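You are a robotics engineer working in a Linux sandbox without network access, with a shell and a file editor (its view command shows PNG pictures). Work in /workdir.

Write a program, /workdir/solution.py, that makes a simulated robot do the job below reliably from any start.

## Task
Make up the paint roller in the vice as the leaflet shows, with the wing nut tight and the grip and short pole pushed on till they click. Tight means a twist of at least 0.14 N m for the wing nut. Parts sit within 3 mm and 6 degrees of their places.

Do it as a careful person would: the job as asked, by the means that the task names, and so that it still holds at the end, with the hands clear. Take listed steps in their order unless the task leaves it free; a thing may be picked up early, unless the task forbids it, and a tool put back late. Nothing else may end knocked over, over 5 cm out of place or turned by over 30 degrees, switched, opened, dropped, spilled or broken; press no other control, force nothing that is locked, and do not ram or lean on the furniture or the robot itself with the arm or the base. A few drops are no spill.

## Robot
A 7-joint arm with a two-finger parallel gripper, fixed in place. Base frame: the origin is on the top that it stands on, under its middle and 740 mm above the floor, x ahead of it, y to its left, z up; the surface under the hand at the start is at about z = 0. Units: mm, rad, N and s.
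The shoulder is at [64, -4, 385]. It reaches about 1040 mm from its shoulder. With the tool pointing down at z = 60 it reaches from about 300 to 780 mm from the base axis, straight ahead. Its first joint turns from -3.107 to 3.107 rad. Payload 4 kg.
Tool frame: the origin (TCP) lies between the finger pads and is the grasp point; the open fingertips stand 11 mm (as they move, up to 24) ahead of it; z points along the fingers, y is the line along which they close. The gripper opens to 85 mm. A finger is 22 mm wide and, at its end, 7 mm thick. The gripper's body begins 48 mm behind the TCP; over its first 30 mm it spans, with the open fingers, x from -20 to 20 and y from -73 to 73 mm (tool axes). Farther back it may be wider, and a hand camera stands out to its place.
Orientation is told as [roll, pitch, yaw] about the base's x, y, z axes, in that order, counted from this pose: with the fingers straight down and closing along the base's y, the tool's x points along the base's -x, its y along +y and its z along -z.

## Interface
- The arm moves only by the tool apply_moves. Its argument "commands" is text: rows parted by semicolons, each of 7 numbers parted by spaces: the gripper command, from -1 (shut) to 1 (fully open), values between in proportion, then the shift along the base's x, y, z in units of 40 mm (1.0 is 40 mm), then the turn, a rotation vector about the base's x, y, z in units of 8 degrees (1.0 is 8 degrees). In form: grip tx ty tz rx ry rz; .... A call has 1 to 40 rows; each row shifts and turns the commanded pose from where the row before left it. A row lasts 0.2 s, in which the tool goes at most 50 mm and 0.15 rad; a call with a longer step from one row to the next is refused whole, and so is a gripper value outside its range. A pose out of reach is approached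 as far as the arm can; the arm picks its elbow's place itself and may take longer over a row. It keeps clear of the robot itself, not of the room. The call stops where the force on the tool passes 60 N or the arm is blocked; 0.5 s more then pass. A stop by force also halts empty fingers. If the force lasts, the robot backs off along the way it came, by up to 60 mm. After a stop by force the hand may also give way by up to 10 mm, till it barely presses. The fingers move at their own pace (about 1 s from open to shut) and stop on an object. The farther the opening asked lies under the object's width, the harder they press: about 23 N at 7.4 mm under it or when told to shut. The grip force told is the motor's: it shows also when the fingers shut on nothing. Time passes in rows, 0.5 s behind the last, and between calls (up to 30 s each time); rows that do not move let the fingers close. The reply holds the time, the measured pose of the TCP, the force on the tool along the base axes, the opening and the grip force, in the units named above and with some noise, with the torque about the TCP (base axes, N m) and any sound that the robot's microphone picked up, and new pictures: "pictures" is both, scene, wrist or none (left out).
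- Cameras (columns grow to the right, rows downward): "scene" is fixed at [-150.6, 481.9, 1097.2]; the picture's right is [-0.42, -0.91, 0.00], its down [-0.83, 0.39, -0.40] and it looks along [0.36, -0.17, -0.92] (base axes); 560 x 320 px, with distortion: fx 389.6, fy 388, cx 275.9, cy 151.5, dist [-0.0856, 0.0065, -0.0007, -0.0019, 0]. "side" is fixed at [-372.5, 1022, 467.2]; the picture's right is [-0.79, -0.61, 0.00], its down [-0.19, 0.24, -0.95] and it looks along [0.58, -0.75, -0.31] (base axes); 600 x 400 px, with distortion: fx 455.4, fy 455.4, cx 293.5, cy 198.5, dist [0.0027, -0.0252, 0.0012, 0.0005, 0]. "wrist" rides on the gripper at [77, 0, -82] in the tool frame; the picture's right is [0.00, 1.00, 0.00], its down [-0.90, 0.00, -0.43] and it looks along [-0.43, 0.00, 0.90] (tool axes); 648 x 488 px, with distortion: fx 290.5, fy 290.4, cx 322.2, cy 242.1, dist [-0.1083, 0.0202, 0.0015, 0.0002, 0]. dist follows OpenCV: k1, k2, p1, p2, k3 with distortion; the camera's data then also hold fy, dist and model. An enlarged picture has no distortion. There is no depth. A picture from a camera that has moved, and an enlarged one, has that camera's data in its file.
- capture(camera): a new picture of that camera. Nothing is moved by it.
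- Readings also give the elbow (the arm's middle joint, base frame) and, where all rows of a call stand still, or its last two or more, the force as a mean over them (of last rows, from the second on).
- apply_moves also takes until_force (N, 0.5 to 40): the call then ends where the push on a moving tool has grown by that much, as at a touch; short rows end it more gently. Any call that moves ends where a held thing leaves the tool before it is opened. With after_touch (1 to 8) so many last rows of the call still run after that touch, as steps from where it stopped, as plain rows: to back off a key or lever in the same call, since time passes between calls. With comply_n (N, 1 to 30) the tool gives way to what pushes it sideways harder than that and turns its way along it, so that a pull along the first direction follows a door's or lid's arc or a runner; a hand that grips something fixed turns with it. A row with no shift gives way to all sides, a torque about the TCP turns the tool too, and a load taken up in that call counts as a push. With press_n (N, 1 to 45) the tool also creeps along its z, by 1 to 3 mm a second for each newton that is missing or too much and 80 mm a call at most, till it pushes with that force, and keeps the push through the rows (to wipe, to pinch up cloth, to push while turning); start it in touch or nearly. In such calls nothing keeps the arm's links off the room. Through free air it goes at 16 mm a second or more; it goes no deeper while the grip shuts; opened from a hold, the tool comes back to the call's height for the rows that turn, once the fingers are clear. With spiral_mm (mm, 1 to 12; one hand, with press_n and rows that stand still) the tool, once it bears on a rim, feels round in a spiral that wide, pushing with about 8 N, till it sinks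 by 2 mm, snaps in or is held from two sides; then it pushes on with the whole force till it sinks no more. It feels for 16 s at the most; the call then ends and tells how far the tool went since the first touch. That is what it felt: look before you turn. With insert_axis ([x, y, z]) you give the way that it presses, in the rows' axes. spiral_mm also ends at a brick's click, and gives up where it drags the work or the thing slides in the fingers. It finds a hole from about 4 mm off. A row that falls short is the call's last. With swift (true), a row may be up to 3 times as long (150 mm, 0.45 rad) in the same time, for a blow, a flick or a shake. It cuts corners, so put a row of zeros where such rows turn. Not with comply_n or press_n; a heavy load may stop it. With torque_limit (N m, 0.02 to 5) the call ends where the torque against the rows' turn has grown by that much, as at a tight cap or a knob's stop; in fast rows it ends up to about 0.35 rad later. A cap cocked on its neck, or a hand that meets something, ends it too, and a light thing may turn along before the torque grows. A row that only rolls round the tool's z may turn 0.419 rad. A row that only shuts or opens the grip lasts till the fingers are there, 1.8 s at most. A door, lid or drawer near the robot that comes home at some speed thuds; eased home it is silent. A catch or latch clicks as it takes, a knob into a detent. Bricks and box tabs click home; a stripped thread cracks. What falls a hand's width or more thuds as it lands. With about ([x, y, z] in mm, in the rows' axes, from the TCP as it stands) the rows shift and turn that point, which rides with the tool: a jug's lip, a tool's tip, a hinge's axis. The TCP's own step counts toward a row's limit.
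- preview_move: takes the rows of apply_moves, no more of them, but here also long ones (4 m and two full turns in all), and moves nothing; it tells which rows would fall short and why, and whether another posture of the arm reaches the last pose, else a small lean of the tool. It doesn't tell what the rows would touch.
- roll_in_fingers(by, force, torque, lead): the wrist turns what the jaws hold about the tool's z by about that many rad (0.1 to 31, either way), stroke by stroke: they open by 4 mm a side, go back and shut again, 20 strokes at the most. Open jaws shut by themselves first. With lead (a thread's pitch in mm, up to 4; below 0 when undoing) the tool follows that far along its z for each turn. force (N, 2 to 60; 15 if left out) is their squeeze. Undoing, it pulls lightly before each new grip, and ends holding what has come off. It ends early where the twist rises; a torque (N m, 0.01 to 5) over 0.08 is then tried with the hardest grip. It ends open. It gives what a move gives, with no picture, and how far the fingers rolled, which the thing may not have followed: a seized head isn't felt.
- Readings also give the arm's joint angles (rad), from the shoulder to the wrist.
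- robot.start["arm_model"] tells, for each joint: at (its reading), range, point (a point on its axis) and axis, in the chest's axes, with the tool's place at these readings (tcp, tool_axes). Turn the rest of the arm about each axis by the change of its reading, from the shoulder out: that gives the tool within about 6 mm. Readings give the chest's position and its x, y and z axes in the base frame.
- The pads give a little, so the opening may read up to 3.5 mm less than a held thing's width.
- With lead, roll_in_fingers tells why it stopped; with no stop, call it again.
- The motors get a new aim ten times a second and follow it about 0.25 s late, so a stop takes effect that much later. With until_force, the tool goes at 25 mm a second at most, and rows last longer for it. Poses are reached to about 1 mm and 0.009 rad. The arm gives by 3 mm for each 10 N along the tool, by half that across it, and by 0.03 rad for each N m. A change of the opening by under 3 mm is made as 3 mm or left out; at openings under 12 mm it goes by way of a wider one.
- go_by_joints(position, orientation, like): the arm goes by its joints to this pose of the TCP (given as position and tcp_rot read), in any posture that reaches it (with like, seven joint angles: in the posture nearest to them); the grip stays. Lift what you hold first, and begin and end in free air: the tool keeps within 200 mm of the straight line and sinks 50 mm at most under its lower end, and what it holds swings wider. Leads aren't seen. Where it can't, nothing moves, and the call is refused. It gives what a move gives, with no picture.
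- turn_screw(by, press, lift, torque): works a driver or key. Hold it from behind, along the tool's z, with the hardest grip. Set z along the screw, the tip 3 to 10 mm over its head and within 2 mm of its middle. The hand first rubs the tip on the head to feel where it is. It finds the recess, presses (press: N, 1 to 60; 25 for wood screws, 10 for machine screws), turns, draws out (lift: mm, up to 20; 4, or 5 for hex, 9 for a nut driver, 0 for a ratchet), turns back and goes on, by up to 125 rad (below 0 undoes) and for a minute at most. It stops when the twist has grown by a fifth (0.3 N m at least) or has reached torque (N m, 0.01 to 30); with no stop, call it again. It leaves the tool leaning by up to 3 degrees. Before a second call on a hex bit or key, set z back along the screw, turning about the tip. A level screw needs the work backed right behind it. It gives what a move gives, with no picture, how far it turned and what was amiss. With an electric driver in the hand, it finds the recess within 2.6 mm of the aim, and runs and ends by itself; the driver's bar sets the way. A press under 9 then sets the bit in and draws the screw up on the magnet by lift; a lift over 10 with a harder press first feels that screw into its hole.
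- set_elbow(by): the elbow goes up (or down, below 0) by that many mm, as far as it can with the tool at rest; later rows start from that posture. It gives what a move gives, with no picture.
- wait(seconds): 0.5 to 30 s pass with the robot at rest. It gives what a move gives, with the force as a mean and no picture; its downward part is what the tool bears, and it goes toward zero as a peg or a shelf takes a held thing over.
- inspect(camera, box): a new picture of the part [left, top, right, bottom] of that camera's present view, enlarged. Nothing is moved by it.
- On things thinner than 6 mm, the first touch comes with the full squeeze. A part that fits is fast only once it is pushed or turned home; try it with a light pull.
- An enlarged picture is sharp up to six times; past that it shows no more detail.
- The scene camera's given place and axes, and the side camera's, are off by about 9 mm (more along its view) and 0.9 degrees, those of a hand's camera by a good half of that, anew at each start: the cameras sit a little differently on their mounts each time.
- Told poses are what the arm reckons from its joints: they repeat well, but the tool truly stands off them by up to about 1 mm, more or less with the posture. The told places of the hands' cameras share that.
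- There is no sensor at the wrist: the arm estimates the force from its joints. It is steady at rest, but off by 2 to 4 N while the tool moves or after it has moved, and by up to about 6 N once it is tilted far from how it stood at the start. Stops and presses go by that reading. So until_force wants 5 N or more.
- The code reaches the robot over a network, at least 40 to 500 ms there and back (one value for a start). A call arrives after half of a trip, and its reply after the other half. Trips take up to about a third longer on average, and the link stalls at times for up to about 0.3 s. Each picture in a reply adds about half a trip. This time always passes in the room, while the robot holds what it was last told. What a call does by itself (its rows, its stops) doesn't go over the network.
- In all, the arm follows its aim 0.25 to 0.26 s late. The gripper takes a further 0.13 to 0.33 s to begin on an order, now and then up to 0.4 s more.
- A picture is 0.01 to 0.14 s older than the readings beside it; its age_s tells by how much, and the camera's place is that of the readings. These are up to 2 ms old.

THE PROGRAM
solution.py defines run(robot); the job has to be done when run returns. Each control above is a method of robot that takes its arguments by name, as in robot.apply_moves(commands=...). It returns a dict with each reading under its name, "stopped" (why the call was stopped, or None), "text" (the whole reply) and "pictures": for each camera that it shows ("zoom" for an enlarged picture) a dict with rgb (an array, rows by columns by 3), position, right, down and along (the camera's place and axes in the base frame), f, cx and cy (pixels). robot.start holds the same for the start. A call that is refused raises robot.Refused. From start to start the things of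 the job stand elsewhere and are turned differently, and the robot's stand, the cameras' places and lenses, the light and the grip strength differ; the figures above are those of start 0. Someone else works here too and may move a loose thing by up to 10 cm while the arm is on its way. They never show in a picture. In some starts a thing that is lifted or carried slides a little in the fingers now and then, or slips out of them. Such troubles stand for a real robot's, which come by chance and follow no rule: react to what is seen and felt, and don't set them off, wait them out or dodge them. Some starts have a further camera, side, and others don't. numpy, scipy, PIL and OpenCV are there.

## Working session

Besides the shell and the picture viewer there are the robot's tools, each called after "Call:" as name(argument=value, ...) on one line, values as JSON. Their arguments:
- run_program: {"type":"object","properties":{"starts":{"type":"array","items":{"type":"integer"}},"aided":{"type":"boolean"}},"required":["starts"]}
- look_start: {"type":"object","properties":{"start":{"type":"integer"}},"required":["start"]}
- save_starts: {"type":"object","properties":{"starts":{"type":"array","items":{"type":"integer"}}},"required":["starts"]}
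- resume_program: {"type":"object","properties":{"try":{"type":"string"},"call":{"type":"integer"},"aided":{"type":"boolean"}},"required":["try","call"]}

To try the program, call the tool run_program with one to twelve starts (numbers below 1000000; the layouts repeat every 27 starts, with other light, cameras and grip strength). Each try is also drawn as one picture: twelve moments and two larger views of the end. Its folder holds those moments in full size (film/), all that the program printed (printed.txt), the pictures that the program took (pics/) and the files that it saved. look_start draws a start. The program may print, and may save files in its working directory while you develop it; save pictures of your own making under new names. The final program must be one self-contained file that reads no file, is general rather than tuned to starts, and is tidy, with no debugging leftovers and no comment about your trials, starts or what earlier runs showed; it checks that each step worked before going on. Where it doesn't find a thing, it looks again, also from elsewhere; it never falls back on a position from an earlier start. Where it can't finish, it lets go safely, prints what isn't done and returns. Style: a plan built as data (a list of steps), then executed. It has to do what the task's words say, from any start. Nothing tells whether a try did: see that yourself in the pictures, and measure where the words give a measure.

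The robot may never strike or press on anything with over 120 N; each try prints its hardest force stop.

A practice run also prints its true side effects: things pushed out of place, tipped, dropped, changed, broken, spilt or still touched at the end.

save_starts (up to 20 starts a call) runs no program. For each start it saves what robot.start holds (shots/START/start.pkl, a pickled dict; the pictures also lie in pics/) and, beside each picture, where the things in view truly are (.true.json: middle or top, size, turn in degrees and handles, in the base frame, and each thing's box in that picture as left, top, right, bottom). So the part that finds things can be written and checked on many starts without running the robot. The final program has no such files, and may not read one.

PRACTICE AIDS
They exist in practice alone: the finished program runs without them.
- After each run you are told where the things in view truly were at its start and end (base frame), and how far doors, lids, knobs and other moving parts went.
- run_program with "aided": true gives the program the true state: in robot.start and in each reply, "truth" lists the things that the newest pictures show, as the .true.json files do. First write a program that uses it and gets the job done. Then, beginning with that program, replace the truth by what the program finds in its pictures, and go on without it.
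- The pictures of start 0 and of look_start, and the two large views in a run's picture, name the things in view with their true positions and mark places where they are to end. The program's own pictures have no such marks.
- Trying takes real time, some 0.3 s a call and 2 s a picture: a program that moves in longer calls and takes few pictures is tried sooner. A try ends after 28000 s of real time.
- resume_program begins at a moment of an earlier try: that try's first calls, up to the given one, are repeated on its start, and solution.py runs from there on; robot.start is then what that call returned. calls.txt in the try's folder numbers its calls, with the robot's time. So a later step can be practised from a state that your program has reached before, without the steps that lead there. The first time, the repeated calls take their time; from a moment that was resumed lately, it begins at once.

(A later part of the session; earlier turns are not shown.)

```bash
cd /workdir; ls runs | tail -30; cat dev/tail_common.py; cat dev/build.py; cat dev/rep.py; cat dev/shw.py
```

```text
034_start88
034_start89
034_start90
034_start91
034_start92
035_start108
035_start109
035_start110
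035_start111
035_start112
035_start113
035_start114
035_start115
035_start116
035_start118
035_start93
035_start94
036_start118
037_start109
037_start117
037_start118
037_start119
037_start120
037_start121
037_start135
037_start136
037_start138
037_start140
037_start142
037_start144


# ---- development only
import time, pickle, base64, traceback, builtins
np.set_printoptions(precision=2, suppress=True, linewidth=220)
T0 = time.time(); SHOWN = [0]; CALLS = [0]; NOTED = [None]; LOG = open('log.txt', 'w')
def note(*things):
    NOTED[0] = [t for t in things if isinstance(t, (str, float))]
    builtins.print(f"[{time.time()-T0:.0f}s c{CALLS[0]}]", *[round(float(t), 2) if isinstance(t, (float, np.floating)) else str(t).replace('\n', '') for t in things], file=LOG, flush=True)
def print(*things):
    builtins.print(*things); note(*things)
def show(views, *bodies):
    ims = []
    for v in views:
        im = v.rgb[:, :, ::-1].copy()
        for b in bodies:
            p, d = b.edges(v.eye); sh = v.shows(p, [b])
            for u in v.project(p[sh]): cv2.circle(im, (int(u[0]*16), int(u[1]*16)), 20, (0, 255, 0), -1, cv2.LINE_AA, 4)
        ims.append(cv2.resize(im, (648, 488)))
    SHOWN[0] += 1
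    cv2.imwrite(f"show{SHOWN[0]:03d}.jpg", np.hstack(ims))
    pickle.dump(dict(views=[dict(rgb=v.rgb, frame=v.frame, lens=v.lens, dist=v.dist, hand=v.hand) for v in views], frame=bodies[0].frame, name=NOTED[0], tool=JOB[0].arm.measured, things={k: b.frame for k, b in JOB[0].things.items()}, truth=JOB[0].arm.robot.now, load=JOB[0].arm.load and JOB[0].arm.load.frame), open(f"show{SHOWN[0]:03d}.pkl", "wb"))
    word = {'spacer': 'spacer', 'lower hub': 'hub', 'upper hub': 'hub', 'sleeve': 'sleeve', 'wing nut': 'nut', 'grip': 'grip', 'pole': 'pole'}.get(NOTED[0][1] if len(NOTED[0]) > 1 else '', '?')
    builtins.print("          show", SHOWN[0], bodies[0].middle, [(t['centre'], t['yaw'], t['tilt']) for t in JOB[0].arm.robot.now if word in t['name'] and length(vec(*t['centre']) - bodies[0].middle) < 40], file=LOG, flush=True)
class Spy:
    def __init__(s, robot): s.r = robot; s.start = robot.start; s.Refused = robot.Refused; s.now = []
    def __getattr__(s, name):
        f = getattr(s.r, name)
        def call(**kw):
            r = f(**kw)
            CALLS[0] += name != 'preview_move'
            if r.get('pictures'): s.now = r.get('truth') or []
            if r.get('stopped') or r.get('heard'): note('   ', name, (r.get('stopped') or '')[:70], r.get('heard'), r.get('position'), r.get('contact_force'))
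            return r
        return call
JOB = [None]; STATE = LOST = None
KNOWN = dict(vice=VICE, wire=WIRE, room=ROOM, leaflet=LEAFLET, **{p.name: p.body for p in PARTS}, **{p.name + ' cradles': cradles_at(p.cradles) for p in PARTS if p.cradles})
def dump(job, number):
    st = dict(job.arm.robot.start); st['pictures'] = {'wrist': dict(st['pictures']['wrist'], rgb=None)}
    pickle.dump(dict(start=st, number=number, calls=CALLS[0], bench=job.scene.bench, mounted=[p.name for p in job.scene.mounted], mount=job.eyes.mount, places=job.eyes.places,
                     things={k: b.frame if k in KNOWN else [(s.outline, s.high[2]) for s in b.solids] for k, b in job.things.items()}, aim=job.arm.aim, opening=job.arm.opening), open(f'state{number}.pkl', 'wb'))
real_carry_out = carry_out
def carry_out(step, job):
    number = (PLAN + [LAST_STEP]).index(step)
    if STATE and number < STATE['number'] or number >= STOP: return True
    dump(job, number); note('==== step', number, step.words, 't', job.arm.reply['t'])
    return real_carry_out(step, job)
RealJob, real_run, STOP = Job, run, 99
def Job(robot):
    if STATE:
        now = robot.start; robot.start = STATE['start']; robot.start['pictures']['wrist']['rgb'] = np.zeros((488, 648, 3), np.uint8)
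    job = JOB[0] = RealJob(robot)
    if STATE:
        CALLS[0] = STATE['calls']; job.arm.reply = now if 'position' in now else robot.r.wait(seconds=0.5); CALLS[0] += 'position' not in now
        job.arm.aim, job.arm.opening = STATE['aim'], STATE['opening']; job.things.clear()
        job.things.update({k: KNOWN[k].at(f) if k in KNOWN else Body(tuple(Slab(o, 0, h) for o, h in f), frame=np.eye(4)) for k, f in STATE['things'].items()})
        job.scene.bench, job.scene.mounted = STATE['bench'], [p for n in STATE['mounted'] for p in PARTS if p.name == n]
        job.eyes.mount, job.eyes.places = STATE['mount'], STATE['places']
        if LOST:
            CALLS[0] += LOST[1] - STATE['calls']; job.arm.aim, job.arm.opening = job.arm.measured, job.arm.width
            job.things.pop(LOST[0]); job.part = [p for p in PARTS if p.name == LOST[0]][0]
    return job
def run(robot):
    try: real_run(Spy(robot))
    except Exception: note(traceback.format_exc()); raise
    note('end t', JOB[0].arm.reply['t'])
DROPS = 0
real_hop, real_bring, TO_DROP = Arm.hop, RealJob.bring, [None, False]
def bring(self, part):
    TO_DROP[1] = True
    try: return real_bring(self, part)
    finally: TO_DROP[1] = False
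def hop(self, q, frame=None, splits=3):
    if TO_DROP[0] is None:
        import random
        rng = random.Random(time.time()); TO_DROP[0] = rng.sample(DROPPABLE, DROPS); note('to drop', TO_DROP[0])
    if TO_DROP[1] and JOB[0].part.name in TO_DROP[0] and (frame is not None or np.random.random() < 0.4):
        TO_DROP[0].remove(JOB[0].part.name)
        real_hop(self, self.joints + np.random.uniform(0.1, 0.9) * (q - self.joints))
        self.call('apply_moves', commands='; '.join([f'{min(1, (self.width + 16) / 42.5 - 1):.3f} 0 0 0 0 0 0'] * 6))
        note('DROPPED', JOB[0].part.name, self.measured[:3, 3])
        raise Failed('dropped for practice')
    real_hop(self, q, frame, splits)
Arm.hop, RealJob.bring = hop, bring
DROPPABLE = [p.name for p in PARTS]
"""build.py [RUN STEP [STOP]] | final"""
import sys,glob,pickle,base64,re
src=''.join(open(f).read() for f in sorted(glob.glob('/workdir/src/*.py')))
if sys.argv[1:]==['final']:
    src=''.join(l for l in src.splitlines(True) if not re.match(r'\s*(note|show)\(',l))
else:
    src+=open('/workdir/dev/tail_common.py').read()
    if len(sys.argv)>2:
        raw=open(f'/workdir/runs/{sys.argv[1]}/state{sys.argv[2]}.pkl','rb').read()
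        src+=f'STATE = pickle.loads(base64.b64decode({base64.b64encode(raw)!r}))\n'; print('call',pickle.loads(raw)['calls'])
    if len(sys.argv)>3: src+=f'STOP = {sys.argv[3]}\n'
import os
if os.environ.get('EXTRA'): src+=os.environ['EXTRA']+'\n'
open('/workdir/solution.py','w').write(src); compile(src,'s','exec')
"""rep.py RUN: a short report of each try of a run"""
import sys,glob,re
for d in sorted(glob.glob(f'/workdir/runs/{sys.argv[1]}_start*'),key=lambda d:int(d.split('start')[1])):
    L=open(d+'/log.txt').read().splitlines(); out=[]; last=lambda l:float(re.findall(r'-?[\d.]+',l)[-1])
    ex=[l for l in L if '] examine' in l]; th=[l for l in L if '] thread' in l]
    low=lambda w:min([last(l) for l in L if '] '+w in l] or [9])
    steps=[]; 
    for l in L:
        if '==== step' in l: steps.append(0)
        if '] thread' in l: steps[-1]+=1
    print(d.split('/')[-1],L[-1][:40],'examines',len(ex),'threads',[s for s in steps if s],'min confirm',low('confirm'),'hand',low('in hand'),'seat',low('seat'),'nip',[l.split()[3] for l in L if '] nip' in l][-1:])
    for l in L:
        if re.search(r'DROPPED|Trouble|Not done|refused|Traceback|Error|thud|pop|level|crack|force on the tool passed|blocked',l): print('     ',l[:190])
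import sys,cv2,numpy as np
run=sys.argv[1]; w=int(sys.argv[2]); ims=[]
for k in sys.argv[3:]:
    i=cv2.imread(f'/workdir/runs/{run}/show{int(k):03d}.jpg') if k[0]!='p' else cv2.resize(cv2.imread(__import__('glob').glob(f'/workdir/runs/{run}/pics/{int(k[1:]):03d}_*.png')[0]),(648,488))
    for j in range(0,i.shape[1],648):
        t=cv2.resize(i[:,j:j+648],(w,w*3//4),interpolation=cv2.INTER_AREA); cv2.putText(t,k,(4,20),0,0.7,(255,255,0),2); ims.append(t)
n=min(len(ims),1950//w)
while len(ims)%n: ims.append(ims[0]*0)
cv2.imwrite('/workdir/pics/m.png',np.vstack([np.hstack(ims[i:i+n]) for i in range(0,len(ims),n)]))
```

```bash
cd /workdir; grep -v "press\|stroke\|nip" runs/037_start144/log.txt | cut -c1-200 | awk '/upper hub/{f=1} f' | head -110
```

```text
[475s c94] examine upper hub [313.9  296.64  14.  ] [0. 0. 1.] 0.83 [0.42, 0.13, 0.11, 0.11, 0.09, 0.08]
          show 5 [313.9  296.64  14.  ] [([314.0, 296.0, 14.0], -137.0, 0)]
[522s c102] examine spacer [439.58 277.77   5.05] [0. 0. 1.] 0.76 [0.54, 0.15, 0.15, 0.14, 0.14, 0.1]
          show 6 [439.58 277.77   5.05] [([440.0, 277.0, 5.0], 83.0, 0)]
[678s c112] examine wing nut [ 407.29 -338.52    7.  ] [-0.14  0.99  0.  ] 0.08 [0.05, 0.05, 0.05, 0.05, 0.03, 0.02]
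          show 7 [ 407.29 -338.52    7.  ] []
[711s c122] examine wing nut [275.24 501.43   7.  ] [ 0.99 -0.13  0.  ] 0.56 [0.45, 0.45, 0.15, 0.13, 0.13, 0.12]
          show 8 [275.24 501.43   7.  ] [([279.0, 501.0, 7.0], 83.0, 90)]
[719s c122] ==== step 2 measure the roller's wire t 360.8
[742s c142] wire [310.1  200.03  -0.54] [310.15 199.99 249.66] [310.49  44.71 147.43] 0.38
          show 9 [310.13 200.01 147.06] []
[742s c142] ==== step 3 put the spacer on the axle t 420.5
[756s c142] take spacer [[-0.64 -0.   -0.77] [11.21 -0.   25.83]] [ 0.    0.   47.33] 2.78
[762s c149] confirm spacer [439.83 277.89   5.01] [ 0.25  0.12 -0.04] 0.0 0.84
          show 10 [439.83 277.89   5.01] [([440.0, 277.0, 5.0], 83.0, 0)]
[767s c158] shut 20.0 [-0.4  -0.04 -0.64] [-0.53 -0.52 -0.32]
[770s c160] bring 1.19 [310.11 200.02  54.46]
[776s c166] in hand spacer [0.42 0.12 0.42] [-0.27  0.59  0.24] [ 0.03  0.03 -0.  ] 0.46 0.8
          show 11 [310.1  200.34 274.21] [([310.0, 200.0, 274.0], 138.0, 1)]
[781s c170]     apply_moves stopped in row 19: the force on the tool changed by as much as was ask None [304.2, 205.8, 258.1] [-1.0, 0.2, -0.3]
[796s c173]     apply_moves stopped in row 40: the force on the tool changed by as much as was ask None [304.0, 205.8, 82.5] [-0.4, 0.4, 0.1]
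[796s c173] thread [0. 0. 0.] 0.57
[804s c182] seat spacer [ 0.39 -0.49  0.41] [ 0. -0.  1.] 0.84
          show 12 [310.51 199.52  59.92] [([310.0, 200.0, 60.0], 138.0, 0)]
[804s c182] ==== step 4 put the lower hub on the axle t 516.1
[809s c182] take lower hub [[-0.64 -0.   -0.77] [15.96 -0.   31.15]] [ 0.    0.   56.38] 2.3
[817s c191] confirm lower hub [314.32 296.59  13.71] [ 0.42 -0.05 -0.29] 0.0 0.78
          show 13 [314.32 296.59  13.71] [([314.0, 296.0, 14.0], -137.0, 0)]
[822s c200] shut 36.8 [-0.13  0.   -0.37] [-1.53 -1.18 -0.75]
[825s c202] bring 1.14 [310.12 200.02  64.46]
[831s c207] in hand lower hub [-0.06  0.14 -0.16] [-0.18 -0.01  0.16] [-0.04 -0.04 -0.  ] 0.58 0.73
          show 14 [310.44 200.17 283.66] [([311.0, 200.0, 283.0], -82.0, 0)]
[850s c214]     apply_moves stopped in row 10: the force on the tool changed by as much as was ask None [304.6, 205.2, 99.2] [-0.8, -0.7, 0.6]
[850s c214] thread [0. 0. 0.] 0.8
[858s c222] seat lower hub [ 0.29 -1.15 -0.21] [-0. -0.  1.] 0.79
          show 15 [310.34 198.87  78.25] [([310.0, 199.0, 79.0], -82.0, 0)]
[858s c222] ==== step 5 put the sleeve on the lower hub t 606.2
[861s c222] take sleeve [[ -0.   -0.   -1. ] [ -0.   -0.  141.6]] [ 0.    0.   65.34] 0.84
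[869s c229] confirm sleeve [406.44  98.36  75.21] [0.04 0.05 0.21] 0.0 0.74
          show 16 [406.44  98.36  75.21] [([406.0, 98.0, 75.0], 160.0, 0)]
[875s c238] shut 53.2 [-0.28 -0.1   0.21] [-0.79 -0.18  0.35]
[879s c240] bring 0.36 [310.12 200.02  72.46]
[902s c245] in hand sleeve [0.09 0.   0.01] [ 0.33  0.1  -0.  ] [ 0.6  0.6 -0. ] 0.49 0.57
          show 17 [310.48 199.58 344.78] [([310.0, 199.0, 345.0], 35.0, 0)]
[921s c252]     apply_moves stopped in row 5: the force on the tool changed by as much as was aske None [311.3, 200.3, 214.6] [-0.7, -0.2, 0.3]
[921s c252] thread [0. 0. 0.] 0.53
[929s c261] seat sleeve [ 0.83 -1.19 -0.33] [0.   0.01 1.  ] 0.55
          show 18 [310.98 199.29 147.13] [([311.0, 199.0, 148.0], 35.0, 0)]
[929s c261] ==== step 6 put the upper hub in the sleeve t 700.3
[932s c261] take upper hub [[ 0. -0.  1.] [-0. -0. 15.]] [ 0.    0.   43.71] 2.24
[939s c269] confirm upper hub [249.01 378.19  13.67] [ 0.27 -0.18 -0.33] 0.0 0.83
          show 19 [249.01 378.19  13.67] [([249.0, 378.0, 14.0], 122.0, 180)]
[943s c278] shut 45.6 [-0.51 -0.51 -0.33] [-1.43 -2.13  1.7 ]
[946s c280] bring 0.37 [310.15 199.99 230.46]
[948s c281]     go_by_joints the held thing left the tool; the commanded pose is now the measured o None [259.9, 360.8, 142.4] [-0.6, -0.4, 1.6]
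[948s c281] 
[948s c281] Trouble, trying to put the upper hub in the sleeve: a move ended early: the held thing left the tool; the commanded pose is now the measured one.
[954s c290] seat upper hub [-1.18  1.07 -4.81] [ 0.01 -0.   -1.  ] 0.15
          show 20 [309.1  198.87 221.27] []
[1024s c326] examine pole [ 406.83 -144.86   30.  ] [ 0. -1.  0.] 0.73 [0.68, 0.2, 0.1, 0.1, 0.09, 0.09]
          show 21 [ 406.83 -144.86   30.  ] [([406.0, -145.0, 30.0], 180.0, 90)]
[1043s c336] examine grip [201.05   7.35  30.  ] [ 0. -1.  0.] 0.73 [0.67, 0.66, 0.22, 0.22, 0.19, 0.16]
          show 22 [201.05   7.35  30.  ] [([201.0, 8.0, 30.0], -177.0, 90)]
[1059s c345] examine upper hub [227.74 430.66  14.  ] [0. 0. 1.] 0.85 [0.45, 0.1, 0.09, 0.08, 0.07, 0.07]
          show 23 [227.74 430.66  14.  ] [([228.0, 430.0, 14.0], -32.0, 0)]
[1091s c353] examine wing nut [275.14 501.1    7.  ] [ 0.99 -0.13  0.  ] 0.55 [0.45, 0.45, 0.16, 0.13, 0.11, 0.1]
          show 24 [275.14 501.1    7.  ] [([279.0, 501.0, 7.0], 83.0, 90)]
[1110s c353] take upper hub [[-0.77 -0.   -0.64] [17.87  0.   29.24]] [ 0.    0.   60.69] 3.01
[1120s c359] confirm upper hub [228.11 430.45  13.73] [ 0.38 -0.21 -0.27] 0.0 0.79
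          show 25 [228.11 430.45  13.73] [([228.0, 430.0, 14.0], -32.0, 0)]
[1126s c368] shut 36.8 [-0.03  0.23  0.53] [ 0.16  0.46 -0.1 ]
[1129s c370] 
[1129s c370] Trouble, trying to put the upper hub in the sleeve: the upper hub cannot be mounted as it is held.
[1147s c379]     apply_moves stopped in row 34: the force on the tool changed by as much as was ask None [100.3, 409.6, 24.4] [-0.2, 0.8, 0.2]
[1159s c385] take upper hub [[ 0.77 -0.    0.64] [-3.06 -0.    6.43]] [ 0.    0.   76.11] 2.33
[1166s c394] confirm upper hub [ 79.93 406.49  19.64] [ 0.32 -3.   -0.36] 0.0 0.69
          show 26 [ 79.93 406.49  19.64] [([80.0, 407.0, 19.0], 44.0, 107)]
[1172s c403] shut 44.4 [ 0.09 -0.46 -0.23] [-0.16 -0.27 -0.72]
[1174s c405] bring 2.55 [310.15 199.99 230.46]
[1181s c407] hop refused [ 1.3   0.68 -0.79  1.91 -1.43 -0.54  0.47] [ 1.26  0.65 -0.72  1.94 -0.66  0.13  0.43] [-63.9 598.  269.7] [-186.06  517.85  274.73]
[1189s c414] in hand upper hub [-0.34  0.13  0.23] [ 0.2  -0.09 -0.22] [0. 0. 0.] 0.0 0.86
          show 27 [310.89 199.91 283.84] [([311.0, 200.0, 284.0], 151.0, 179)]
[1195s c418]     apply_moves stopped in row 30: the force on the tool changed by as much as was ask None [304.6, 204.8, 245.3] [-1.6, -0.7, 1.1]
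[1197s c419]     apply_moves stopped in row 4: the force on the tool changed by as much as was aske None [304.6, 204.8, 245.2] [-1.0, -1.2, 0.5]
[1198s c420]     apply_moves stopped in row 3: the force on the tool changed by as much as was aske None [304.6, 204.8, 245.2] [-1.1, -1.4, 0.0]
[1198s c420] thread [0. 0. 0.] 13.06
[1201s c423] in hand upper hub [-0.81 -0.01  0.27] [ 0.05 -1.17 -0.06] [0. 0. 0.] 0.0 0.69
          show 28 [311.   198.79 235.8 ] [([310.0, 199.0, 235.0], 151.0, 179)]
[1204s c427]     apply_moves stopped in row 7: the force on the tool changed by as much as was aske None [304.4, 205.5, 245.5] [1.4, -3.6, 0.4]
[1206s c428]     apply_moves stopped in row 3: the force on the tool changed by as much as was aske None [304.3, 205.7, 245.5] [3.0, -4.0, 0.1]
[1208s c429]     apply_moves stopped in row 3: the force on the tool changed by as much as was aske None [304.4, 205.6, 245.5] [1.2, -3.6, 0.8]
[1208s c429] thread [0.  1.4 0. ] 13.58
[1211s c432] in hand upper hub [-0.12 -0.04  0.27] [-0.08  0.03  0.08] [-0. -0. -0.] 0.07 0.74
          show 29 [310.46 199.34 234.23] [([310.0, 200.0, 234.0], 151.0, 178)]
[1215s c436]     apply_moves stopped in row 9: the force on the tool changed by as much as was aske None [304.6, 205.4, 245.7] [-1.4, -2.4, 0.5]
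[1216s c437]     apply_moves stopped in row 3: the force on the tool changed by as much as was aske None [304.6, 205.4, 245.7] [-1.2, -2.2, 0.8]
[1218s c438]     apply_moves stopped in row 3: the force on the tool changed by as much as was aske None [304.6, 205.4, 245.7] [-1.4, -1.8, 0.8]
[1218s c438] thread [-0.  -1.4  0. ] 13.65
[1221s c441] in hand upper hub [-0.55  0.04  0.2 ] [ 0.11 -0.67 -0.11] [0. 0. 0.] 0.0 0.7
          show 30 [311.11 199.29 235.59] [([310.0, 200.0, 235.0], 151.0, 178)]
[1225s c445]     apply_moves stopped in row 8: the force on the tool changed by as much as was aske None [304.3, 205.3, 245.8] [-0.3, -1.6, -0.1]
[1226s c446]     apply_moves stopped in row 4: the force on the tool changed by as much as was aske None [304.3, 205.1, 245.7] [-1.3, -1.5, 0.5]
[1227s c447]     apply_moves stopped in row 3: the force on the tool changed by as much as was aske None [304.3, 205.1, 245.7] [-2.0, -1.1, 0.8]
[1227s c447] thread [1.4 0.  0. ] 13.92
[1229s c450] in hand upper hub [0.17 0.02 0.31] [ 0.07  0.89 -0.08] [0. 0. 0.] 0.0 0.73
          show 31 [310.6  198.47 235.73] [([310.0, 200.0, 235.0], 150.0, 178)]
[1232s c454]     apply_moves stopped in row 8: the force on the tool changed by as much as was aske None [304.7, 205.8, 245.3] [-1.8, -3.1, -0.4]
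[1233s c455]     apply_moves stopped in row 3: the force on the tool changed by as much as was aske None [304.7, 205.9, 245.2] [-2.1, -4.0, 0.2]
[1234s c456]     apply_moves stopped in row 3: the force on the tool changed by as much as was aske None [304.8, 205.7, 245.3] [-1.4, -4.4, 0.3]
[1234s c456] thread [-1.4  0.   0. ] 13.27
```

```bash
cd /workdir; python3 dev/shw.py 037_start144 640 26 27 28 29 30 31; grep -v "press\|stroke\|nip\|apply_moves stopped" runs/037_start144/log.txt | cut -c1-170 | awk '/c456\]/{f=1} f' | grep -v "in hand\|show" | head -50
```

```text
[1234s c456] thread [-1.4  0.   0. ] 13.27
[1245s c466] thread [0.99 0.99 0.  ] 13.18
[1255s c475] thread [-0.99 -0.99  0.  ] 13.25
[1265s c484] thread [-0.99  0.99  0.  ] 13.0
[1275s c493] thread [ 0.99 -0.99  0.  ] 12.91
[1284s c500] thread [0.  2.8 0. ] 13.03
[1294s c509] thread [-0.  -2.8  0. ] 13.01
[1304s c518] thread [2.8 0.  0. ] 13.3
[1314s c527] thread [-2.8  0.   0. ] 13.14
[1323s c534] thread [1.98 1.98 0.  ] 13.12
[1333s c543] thread [-1.98 -1.98  0.  ] 12.88
[1341s c550] thread [-1.98  1.98  0.  ] 12.85
[1350s c559] thread [ 1.98 -1.98  0.  ] 13.06
[1353s c562] 
[1353s c562] Trouble, trying to put the upper hub in the sleeve: the upper hub does not go onto its rod.
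[1371s c580] take upper hub [[ 0. -0.  1.] [-0. -0. 15.]] [ 0.    0.   43.71] 2.38
[1376s c587] confirm upper hub [ 50.43 410.56  13.68] [ 0.82  1.14 -0.32] -0.0 0.85
[1382s c596] shut 45.6 [ 0.34 -0.41 -0.52] [-0.29 -0.51  0.12]
[1384s c598] bring 0.53 [310.15 199.99 230.46]
[1404s c610] thread [0. 0. 0.] -0.2
[1411s c618] seat upper hub [ 0.07 -0.9   1.43] [ 0.01  0.   -1.  ] 0.65
[1411s c618] ==== step 7 put the wing nut on the axle t 1345.4
[1411s c618] take wing nut [[  1.   -0.   -0. ] [-13.2  -0.   18.5]] [ 0.    0.   49.05] 2.08
[1416s c626] confirm wing nut [275.17 501.3    6.85] [ 0.03  0.19 -0.15] 0.0 0.65
[1421s c635] shut 36.0 [-0.78  0.05 -0.45] [0.16 1.03 0.95]
[1423s c637] bring 2.82 [310.15 199.99 237.46]
[1447s c650] thread [0. 0. 0.] 0.65
[1457s c658] seat wing nut [-0.29 -0.21  0.7 ] [ 0. -0.  1.] 0.73
[1457s c658] ==== step 8 tighten the wing nut t 1421.1
[1678s c805] seat wing nut [-0.01 -0.57 -5.6 ] [ 0. -0.  1.] 0.73
[1678s c805] ==== step 9 push the grip on till it clicks t 1802.5
[1682s c805] take grip [[  0.98  -0.    -0.17] [-50.23  -0.    19.57]] [22.59  0.02 74.13] 2.71
[1687s c811] confirm grip [201.14   6.66  30.16] [ 0.09 -0.69  0.16] 0.0 0.5
[1692s c820] shut 28.8 [-0.4   0.07 -0.12] [ 0.01 -2.02 -0.42]
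[1695s c822] bring 0.46 [310.39  91.01 147.44]
[1703s c828] thread [0. 0. 0.] 0.81
[1704s c829] push [-0.9 -4.  -0.6] [313.4  37.3 158. ]
[1704s c830] push [-1.2 -7.6 -0.4] [313.4  37.4 158. ]
[1705s c831] push [ -1.4 -11.2  -0.3] [313.4  37.5 158. ]
[1705s c832] push [ -1.7 -14.6  -0.1] [313.4  37.5 158.1]
[1706s c833]     apply_moves  snap [313.1, 38.4, 158.5] [-2.5, -16.2, 0.5]
[1706s c833] push [ -2.5 -16.2   0.5] [313.1  38.4 158.5]
[1714s c842] seat grip [-0.18  0.79 -1.1 ] [ 0. -1.  0.] 0.78
[1714s c842] ==== step 10 push the pole in till it clicks t 1882.6
[1716s c842] take pole [[   0.94   -0.     -0.34] [-169.14    0.     72.42]] [ 0.    0.   68.86] 0.98
[1721s c848] confirm pole [ 406.1  -144.59   29.99] [-0.73  0.26 -0.01] 0.0 0.66
[1727s c857] shut 24.0 [-0.13 -0.    0.25] [-0.55 -1.53  0.99]
[1729s c859] bring 0.25 [310.59   1.51 147.43]
[1737s c866] thread [0. 0. 0.] -0.69
[1738s c867]     apply_moves  snap [311.1, -181.1, 157.6] [-1.3, -5.3, -1.4]
```

View /workdir/pics/m.png

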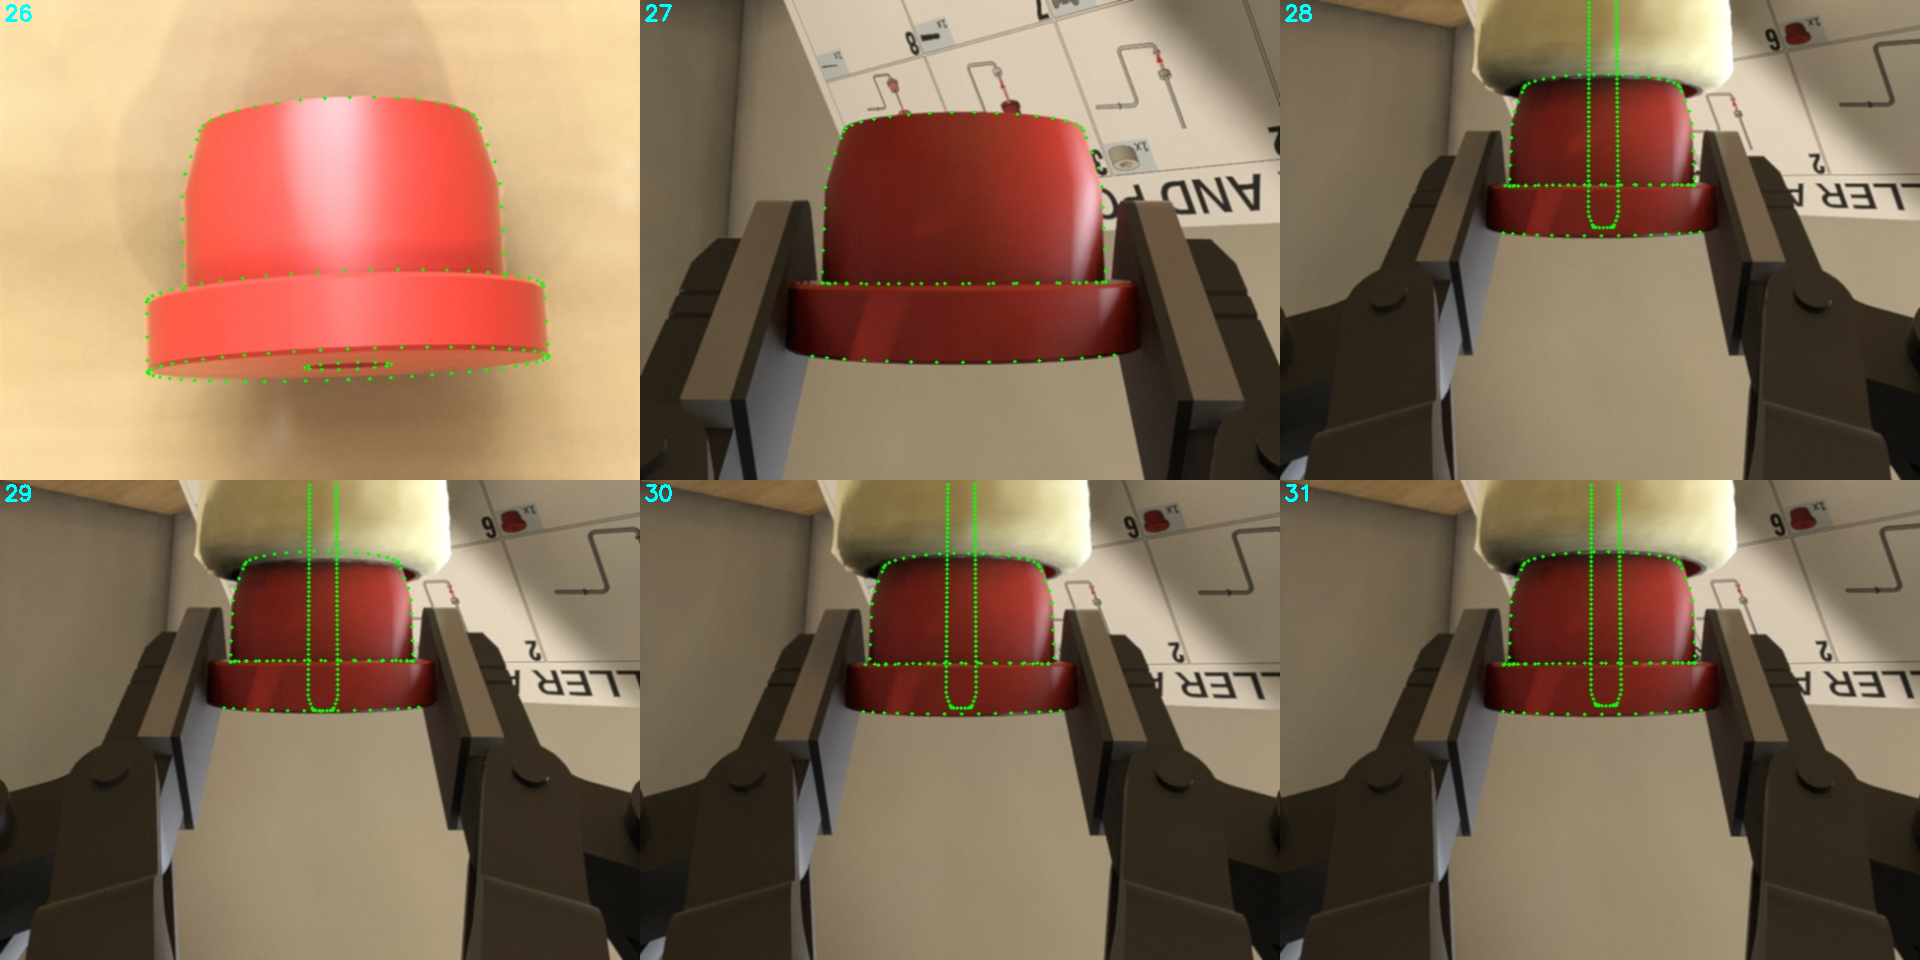

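```bash
cd /workdir; grep "take upper\|Trouble\|bring\|==== step" runs/037_start109/log.txt | cut -c1-170 | head -50; grep -n "thread" runs/037_start109/log.txt | cut -c1-100 | sed -n '4,8p;22,26p'
```

```text
[0s c0] ==== step 0 find the vice t 0.0
[7s c4] ==== step 1 find the parts t 2.9
[625s c112] ==== step 2 measure the roller's wire t 322.0
[643s c130] ==== step 3 put the spacer on the axle t 367.2
[677s c147] bring 1.3 [431.35   8.15  55.25]
[714s c171] ==== step 4 put the lower hub on the axle t 463.3
[737s c189] bring 1.18 [431.34   8.15  65.25]
[771s c212] ==== step 5 put the sleeve on the lower hub t 556.0
[790s c231] bring 0.41 [431.33   8.14  73.25]
[831s c251] ==== step 6 put the upper hub in the sleeve t 653.8
[842s c251] take upper hub [[ 0.34 -0.    0.94] [ 4.63 -0.   16.24]] [ 0.    0.   44.49] 3.46
[855s c268] bring 0.42 [431.23   8.   231.25]
[858s c270] Trouble, trying to put the upper hub in the sleeve: a move ended early: the held thing left the tool; the commanded pose is now the measured one.
[1013s c332] take upper hub [[-0.77 -0.   -0.64] [17.87  0.   29.24]] [ 0.    0.   60.69] 2.99
[1029s c350] Trouble, trying to put the upper hub in the sleeve: the upper hub cannot be mounted as it is held.
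[1091s c373] take upper hub [[-0.77 -0.    0.64] [ 3.06  0.    6.43]] [ 0.    0.   76.11] 1.76
[1110s c393] bring 2.06 [431.23   8.   231.25]
[1271s c552] Trouble, trying to put the upper hub in the sleeve: the upper hub does not go onto its rod.
[1297s c574] take upper hub [[ 0.17 -0.    0.98] [ 7.31 -0.   15.06]] [ 0.    0.   44.26] 2.6
[1309s c593] bring 0.71 [431.23   8.   231.25]
[1313s c595] Trouble, trying to put the upper hub in the sleeve: a move ended early: the held thing left the tool; the commanded pose is now the measured one.
[1420s c663] take upper hub [[-0.77 -0.   -0.64] [17.87  0.   29.24]] [ 0.    0.   60.69] 3.59
[1432s c681] Trouble, trying to put the upper hub in the sleeve: the upper hub cannot be mounted as it is held.
[1460s c701] take upper hub [[-0.77 -0.    0.64] [ 3.06  0.    6.43]] [ 0.    0.   76.11] 1.76
[1474s c721] bring 2.06 [431.23   8.   231.25]
[1636s c882] Trouble, trying to put the upper hub in the sleeve: the upper hub does not go onto its rod.
[1650s c900] take upper hub [[ 0. -0.  1.] [-0. -0. 15.]] [ 0.    0.   43.71] 2.64
[1659s c918] bring 0.39 [431.23   8.   231.25]
[1677s c935] ==== step 7 put the wing nut on the axle t 1851.2
[1690s c954] bring 3.05 [431.22   7.99 238.25]
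[1710s c976] ==== step 8 tighten the wing nut t 1919.6
[1927s c1139] ==== step 9 push the grip on till it clicks t 2304.1
[1943s c1156] bring 0.12 [508.55 -68.81 148.23]
[1960s c1177] ==== step 10 push the pole in till it clicks t 2373.3
[1976s c1195] bring 0.22 [ 571.99 -131.94  148.22]
[1982s c1200] bring 0.14 [ 571.99 -131.94  148.22]
[2059s c1287] Trouble, trying to push the pole in till it clicks: the pole does not sit in its place.
[2133s c1323] Trouble, trying to push the pole in till it clicks: the pole is not to be found.
[2136s c1326] ==== step 11 let go and take the hand clear t 2659.4
106:[1128s c404] thread [0. 0. 0.] 13.02
116:[1138s c413] thread [0.  1.4 0. ] 13.25
126:[1146s c422] thread [-0.  -1.4  0. ] 13.04
136:[1155s c431] thread [1.4 0.  0. ] 13.2
146:[1164s c440] thread [-1.4  0.   0. ] 13.32
325:[1499s c742] thread [0.  1.4 0. ] 12.64
335:[1509s c751] thread [-0.  -1.4  0. ] 12.99
345:[1517s c760] thread [1.4 0.  0. ] 13.03
355:[1528s c769] thread [-1.4  0.   0. ] 12.67
365:[1535s c778] thread [0.99 0.99 0.  ] 12.87
```

```bash
cd /workdir; awk '/==== step 10/{f=1} f' runs/037_start109/log.txt | cut -c1-190 | head -120
```

```text
[1960s c1177] ==== step 10 push the pole in till it clicks t 2373.3
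[1963s c1177] take pole [[ -0.94   0.     0.34] [169.14  -0.   -50.71]] [ 0.   0.  68.9] 1.01
[1969s c1184] confirm pole [ 744.22 -168.41   30.  ] [ 0.67 -0.66  0.  ] 0.0 0.47
          show 80 [ 744.22 -168.41   30.  ] [([743.0, -169.0, 30.0], -135.0, 90)]
[1974s c1193] shut 24.0 [ 0.99 -0.07  0.07] [2.47 2.21 0.68]
[1976s c1195] bring 0.22 [ 571.99 -131.94  148.22]
[1982s c1200] in hand pole [-10.12   0.12   2.22] [ 0.12 -0.23  0.28] [0. 0. 0.] 0.0 0.63
          show 81 [ 745.82 -305.11  149.36] [([738.0, -299.0, 148.0], -136.0, 90)]
[1982s c1200] bring 0.14 [ 571.99 -131.94  148.22]
[1985s c1203] in hand pole [ 0.33 -0.03  0.55] [-0.03  0.05 -0.07] [0. 0. 0.] 0.0 0.66
          show 82 [ 738.3  -297.08  146.99] [([731.0, -292.0, 146.0], -137.0, 90)]
[1987s c1206]    press 42.17 [ 0.5  2.  -3.8] [ 0.53  0.84 42.17]
[1989s c1207]     apply_moves stopped in row 27: the force on the tool changed by as much as was ask snap [696.3, -256.5, 158.4] [0.3, 1.9, -1.5]
[1989s c1207]    press 9.83 [ 0.3  1.9 -1.5] [0.16 0.17 9.83]
[1990s c1208]     apply_moves stopped in row 4: the force on the tool changed by as much as was aske None [696.3, -256.5, 158.1] [1.8, 1.6, -1.2]
[1990s c1208]    press 9.83 [ 1.8  1.6 -1.2] [0.21 0.47 9.83]
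[1991s c1209]     apply_moves stopped in row 4: the force on the tool changed by as much as was aske None [696.3, -256.4, 158.1] [0.9, 1.2, -0.1]
[1991s c1209]    press 9.76 [ 0.9  1.2 -0.1] [0.13 0.47 9.76]
[1991s c1209] thread [0. 0. 0.] 9.76
[1993s c1212] in hand pole [-0.09 -0.14 -0.22] [-0.05  0.13 -0.08] [0. 0. 0.] 0.0 0.62
          show 83 [ 705.91 -265.92  148.58] [([699.0, -260.0, 147.0], -136.0, 90)]
[1993s c1213]    press 9.82 [-11.4   8.    5. ] [ 0.05 -0.62  9.82]
[1994s c1214]     apply_moves stopped in row 8: the force on the tool changed by as much as was aske None [696.4, -256.4, 158.0] [-0.1, 2.3, -2.0]
[1994s c1214]    press 9.9 [-0.1  2.3 -2. ] [0.38 0.77 9.9 ]
[1995s c1215]     apply_moves stopped in row 4: the force on the tool changed by as much as was aske None [696.4, -256.4, 158.0] [0.7, 1.9, -1.4]
[1995s c1215]    press 9.9 [ 0.7  1.9 -1.4] [0.38 0.77 9.9 ]
[1995s c1215] thread [0.  1.4 0. ] 9.9
[1997s c1218] in hand pole [0.19 0.19 0.13] [0.03 0.15 0.01] [0. 0. 0.] 0.0 0.62
          show 84 [ 706.16 -265.39  148.54] [([699.0, -260.0, 147.0], -136.0, 90)]
[1998s c1219]    press 9.73 [-11.8   7.7   5. ] [ 0.11 -3.1   9.73]
[1999s c1220]     apply_moves stopped in row 8: the force on the tool changed by as much as was aske None [696.6, -256.4, 158.0] [0.3, 1.1, -1.6]
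[1999s c1220]    press 9.74 [ 0.3  1.1 -1.6] [ 0.3  -2.97  9.74]
[2000s c1221]     apply_moves stopped in row 5: the force on the tool changed by as much as was aske None [696.6, -256.3, 157.9] [-1.7, -0.5, 0.7]
[2000s c1221]    press 9.69 [-1.7 -0.5  0.7] [ 0.42 -2.54  9.69]
[2000s c1221] thread [-0.  -1.4  0. ] 9.69
[2001s c1224] in hand pole [-0.19 -0.15 -0.53] [-0.03 -0.73 -0.05] [0. 0. 0.] 0.0 0.61
          show 85 [ 706.2  -265.84  148.8 ] [([699.0, -260.0, 147.0], -136.0, 90)]
[2002s c1225]    press 9.64 [-12.    6.5   6.5] [ 0.43 -1.48  9.64]
[2003s c1226]     apply_moves stopped in row 8: the force on the tool changed by as much as was aske None [696.6, -256.3, 157.8] [-0.8, -0.9, 0.6]
[2003s c1226]    press 9.63 [-0.8 -0.9  0.6] [ 0.91 -0.31  9.63]
[2004s c1227]     apply_moves stopped in row 4: the force on the tool changed by as much as was aske None [696.5, -256.3, 157.8] [-0.3, -0.6, 0.1]
[2004s c1227]    press 9.57 [-0.3 -0.6  0.1] [ 0.9  -0.15  9.57]
[2004s c1227] thread [1.4 0.  0. ] 9.57
[2006s c1230] in hand pole [0.5  0.07 0.2 ] [ 0.1  -0.03  0.24] [0. 0. 0.] 0.0 0.65
          show 86 [ 705.72 -265.27  148.35] [([699.0, -260.0, 147.0], -136.0, 90)]
[2006s c1231]    press 9.24 [-12.7   7.1   6.4] [-0.52 -0.49  9.24]
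[2008s c1232]     apply_moves stopped in row 8: the force on the tool changed by as much as was aske None [696.6, -256.5, 157.8] [-0.8, 0.5, 1.4]
[2008s c1232]    press 9.33 [-0.8  0.5  1.4] [-0.6  -0.36  9.33]
[2009s c1233]     apply_moves stopped in row 4: the force on the tool changed by as much as was aske None [696.6, -256.4, 157.7] [-1.5, 0.0, 1.0]
[2009s c1233]    press 9.28 [-1.5  0.   1. ] [-0.67  0.07  9.28]
[2009s c1233] thread [-1.4  0.   0. ] 9.28
[2011s c1236] in hand pole [ 0.22 -0.08 -0.17] [-0.12 -0.12 -0.31] [0. 0. 0.] 0.0 0.65
          show 87 [ 705.66 -265.04  148.37] [([699.0, -260.0, 147.0], -136.0, 90)]
[2012s c1237]    press 9.06 [-13.2   6.7   6.6] [0.54 0.12 9.06]
[2013s c1238]     apply_moves stopped in row 8: the force on the tool changed by as much as was aske None [696.6, -256.4, 157.7] [-2.4, -0.1, 0.7]
[2013s c1238]    press 9.06 [-2.4 -0.1  0.7] [1.22 1.19 9.06]
[2013s c1239]     apply_moves stopped in row 5: the force on the tool changed by as much as was aske None [696.5, -256.4, 157.7] [-0.1, -0.4, -0.2]
[2013s c1239]    press 9.0 [-0.1 -0.4 -0.2] [1.25 1.36 9.  ]
[2013s c1239] thread [0.99 0.99 0.  ] 9.0
[2016s c1242] in hand pole [ 0.41  0.03 -0.03] [0.06 0.17 0.17] [0. 0. 0.] 0.0 0.64
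          show 88 [ 705.37 -264.86  148.16] [([699.0, -260.0, 147.0], -136.0, 90)]
[2016s c1243]    press 8.8 [-13.1   7.5   5.6] [-0.94 -2.3   8.8 ]
[2017s c1244]     apply_moves stopped in row 8: the force on the tool changed by as much as was aske None [696.7, -256.9, 158.1] [2.4, 1.4, -0.7]
[2017s c1244]    press 8.95 [ 2.4  1.4 -0.7] [-0.69 -2.64  8.95]
[2018s c1245]     apply_moves stopped in row 4: the force on the tool changed by as much as was aske None [696.5, -257.0, 158.3] [0.6, 2.0, -2.6]
[2018s c1245]    press 8.89 [ 0.6  2.  -2.6] [-0.81 -2.5   8.89]
[2018s c1245] thread [-0.99 -0.99  0.  ] 8.89
[2020s c1248] in hand pole [-0.28 -0.02 -0.6 ] [-0.13 -0.56 -0.36] [0. 0. 0.] 0.0 0.64
          show 89 [ 705.39 -265.08  148.86] [([699.0, -260.0, 147.0], -136.0, 90)]
[2021s c1249]    press 8.87 [-11.1   8.    4. ] [ 0.46 -1.57  8.87]
[2022s c1250]     apply_moves stopped in row 8: the force on the tool changed by as much as was aske None [696.5, -257.0, 158.1] [-1.9, 2.8, -0.2]
[2022s c1250]    press 8.99 [-1.9  2.8 -0.2] [0.4  0.41 8.99]
[2023s c1251]     apply_moves stopped in row 3: the force on the tool changed by as much as was aske None [696.4, -257.0, 158.3] [-1.7, 2.8, -2.3]
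[2023s c1251]    press 8.92 [-1.7  2.8 -2.3] [0.48 0.21 8.92]
[2023s c1251] thread [-0.99  0.99  0.  ] 8.92
[2025s c1254] in hand pole [0.24 0.07 0.36] [0.03 0.27 0.06] [0. 0. 0.] 0.0 0.62
          show 90 [ 705.44 -265.02  148.4 ] [([699.0, -260.0, 147.0], -136.0, 90)]
[2026s c1255]    press 8.92 [-9.8  9.4  2.5] [ 1.17 -2.2   8.92]
[2027s c1256]     apply_moves stopped in row 8: the force on the tool changed by as much as was aske None [696.5, -257.2, 158.3] [0.9, 2.4, -1.6]
[2027s c1256]    press 8.96 [ 0.9  2.4 -1.6] [ 1.47 -1.86  8.96]
[2028s c1257]     apply_moves stopped in row 4: the force on the tool changed by as much as was aske None [696.5, -257.1, 158.3] [1.2, 1.1, -0.9]
[2028s c1257]    press 8.89 [ 1.2  1.1 -0.9] [ 1.4  -1.86  8.89]
[2028s c1257] thread [ 0.99 -0.99  0.  ] 8.89
[2029s c1260] in hand pole [ 0.11 -0.08 -0.36] [ 0.08 -0.42  0.26] [0. 0. 0.] 0.0 0.63
          show 91 [ 705.1  -265.12  148.69] [([699.0, -260.0, 147.0], -136.0, 90)]
[2030s c1261]    press 8.75 [-11.2   8.2   3.4] [0.13 1.71 8.75]
[2032s c1262]     apply_moves stopped in row 9: the force on the tool changed by as much as was aske None [696.6, -256.8, 158.2] [0.1, 1.7, -3.6]
[2032s c1262]    press 8.78 [ 4.8  -1.56 -2.6 ] [0.38 3.56 8.78]
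[2033s c1263]     apply_moves stopped in row 4: the force on the tool changed by as much as was aske None [696.6, -256.8, 158.2] [1.6, 1.6, -2.2]
[2033s c1263]    press 8.78 [ 1.6  1.6 -2.2] [0.38 3.56 8.78]
[2033s c1263] thread [0.  2.8 0. ] 8.78
[2037s c1266] in hand pole [0.99 0.32 0.85] [0.08 0.62 0.12] [0. 0. 0.] 0.0 0.59
          show 92 [ 704.9  -264.49  147.47] [([699.0, -260.0, 147.0], -136.0, 90)]
[2038s c1267]    press 8.63 [-10.9   9.3   1.4] [-0.46 -5.9   8.63]
[2040s c1268]     apply_moves stopped in row 8: the force on the tool changed by as much as was aske None [697.0, -257.5, 158.3] [-0.6, 1.5, -2.6]
[2040s c1268]    press 8.51 [-0.6  1.5 -2.6] [ 0.03 -5.7   8.51]
[2040s c1269]     apply_moves stopped in row 3: the force on the tool changed by as much as was aske None [697.0, -257.4, 158.3] [-0.3, 1.9, -1.5]
[2040s c1269]    press 8.44 [-0.3  1.9 -1.5] [-0.04 -5.7   8.44]
[2040s c1269] thread [-0.  -2.8  0. ] 8.44
[2045s c1272] in hand pole [ 6.57 -0.3  -4.17] [-0.06 -2.35 -0.05] [0. 0. 0.] 0.0 0.7
          show 93 [ 699.46 -259.35  149.47] [([699.0, -260.0, 147.0], -136.0, 90)]
[2046s c1273]     apply_moves  pop, pop [707.2, -266.4, 156.6] [0.7, 3.1, -1.9]
[2047s c1275]    press 14.71 [ 0.8  3.6 -1.6] [ 5.46 -0.17 14.71]
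[2049s c1276]     apply_moves stopped in row 13: the force on the tool changed by as much as was ask snap [699.1, -257.2, 157.2] [1.5, 3.5, -3.4]
[2049s c1276]    press 1.99 [ 5.16  0.4  -3.45] [2.24 0.17 1.99]
[2050s c1277]    press 1.76 [ 4.12 -0.15 -2.54] [ 2.22 -0.18  1.76]
[2051s c1278]     apply_moves stopped in row 4: the force on the tool changed by as much as was aske None [697.8, -258.3, 160.1] [0.7, 1.5, -3.7]
[2051s c1278]    press 1.95 [ 0.7  1.5 -3.7] [ 2.43 -0.62  1.95]
[2051s c1278] thread [2.8 0.  0. ] 1.95
[2059s c1287] seat pole [-0.23 -2.23  1.5 ] [ 0.71 -0.71  0.  ] 0.45
          show 94 [ 700.06 -260.55  146.45] [([700.0, -261.0, 141.0], -142.0, 92)]
[2059s c1287] 
[2059s c1287] Trouble, trying to push the pole in till it clicks: the pole does not sit in its place.
[2062s c1290] seat pole [-0.74 -3.25  1.3 ] [ 0.71 -0.71  0.01] 0.19
          show 95 [ 699.88 -260.43  146.93] [([700.0, -261.0, 141.0], -142.0, 92)]
[2123s c1320] examine pole [ 798.69 -398.7    30.  ] [-0.69  0.72  0.  ] 0.11 [0.05, 0.04, 0.04, 0.03, 0.03, 0.02]
          show 96 [ 798.69 -398.7    30.  ] []
[2130s c1323] examine pole [ 848.43 -465.1    13.8 ] [-0.38  0.93  0.  ] 0.06 [0.05, 0.05, 0.04, 0.02]
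          show 97 [ 848.43 -465.1    13.8 ] []
[2133s c1323] 
```

```bash
cd /workdir; cat dev/t79.py; cat dev/t69.py; cat dev/sub.py; python3 dev/shw.py 037_start109 960 80 81
```

```text
exec(open('dev/t69.py').read().split("if __name__")[0])
def note(*a): pass
def first_in_hand(pat,word='pole'):
    for run in sorted(glob.glob(pat)):
        run=run[5:]
        fs=[f for f in sorted(glob.glob(f'runs/{run}/show*.pkl'))[-25:] if pickle.load(open(f,'rb'))['name'][:2]==['in hand',word]]
        if fs: yield run,*inhand(run,int(fs[0][-7:-4]))
def wscore(body,v):
    p,d=body.edges(v.eye); sh=v.shows(p,[body]); p,d=p[sh],d[sh]
    w=length(v.project(p+d)-v.project(p)); ac,gap,clear,sc=nearest_edges(v,p,d,.8,(.5,1.5,1.5))
    f=clear*np.exp(-.5*(gap/sc)**2); rim=np.abs(d@body.frame[:3,2])<.3
    return f.mean(),(f*w).sum()/w.sum(),f[rim].sum(),rim.sum(),len(f)
if __name__=='__main__':
  for run,job,v,tool,d in first_in_hand('runs/037_*'):
    pads=tool@frame_at((0,0,16)); row=run[4:]
    for slide in (-10,-5,0,5,10):
        b,s=fit(POLE.body.at(tool@job.arm.load.frame@frame_at(slide*UP)),[v],(.5,.5,.5,.01,.005,.01),(5,3,2,1.2,.8),[],pads)
        row+=' | %4.1f %.2f  w%.2f r%.0f/%d n%d'%(into(tool@job.arm.load.frame,b.frame[:3,3])[2],s,*wscore(b,v)[1:])
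    print(row)
exec(open('dev/st.py').read())
def inhand(run,no):
    f=f'runs/{run}/show{no:03d}.pkl'; d=pickle.load(open(f,'rb')); n,V,fr=loadshow(f); job=state(run,10)
    job.things.pop('pole',None); job.part=POLE; job.arm.load=POLE.body.at(d['load']); job.grasp=Grasp(inverse(d['load']),24.6,0)
    return job,V[0],job.eyes.tool_at(V[0]) if 0 else V[0].frame@inverse(frame_at(job.eyes.mount[:3],turn(job.eyes.mount[3:])))@inverse(job.eyes.camera),d
if __name__=='__main__':
  ims=[]
  for run,no in (('035_start118',73),('034_start87',61)):
    job,v,tool,d=inhand(run,no); load=job.arm.load; pads=tool@frame_at((0,0,fingertip(24.6)-8)); thought=inverse(pads)@tool@load.frame
    for loose in ((.5,.5,.5,.01,.07,.01),(.5,1,.5,.01,.07,.03),(.5,1,.01,.01,.001,.03),(2,1,2,.01,.07,.03)):
        b,s=fit(load.at(tool@load.frame),[v],loose,(5,3,2,1.2,.8),job.scene.others(),pads); ch=inverse(pads)@b.frame@inverse(thought)
        print(run,loose,ch[:3,3],np.degrees(turn_between(np.eye(3),ch[:3,:3])),round(s,2))
        if loose[2]!=.5: ims.append(overlay(v,[b],s=3)[0:1000,780:1240])
  cv2.imwrite('pics/m.png',np.hstack(ims))
def sub(p,a,b):
    p='/workdir/src/'+p+'.py' if '/' not in p else p
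    s=open(p).read(); assert s.count(a)==1,(p,a,s.count(a)); open(p,'w').write(s.replace(a,b))
```

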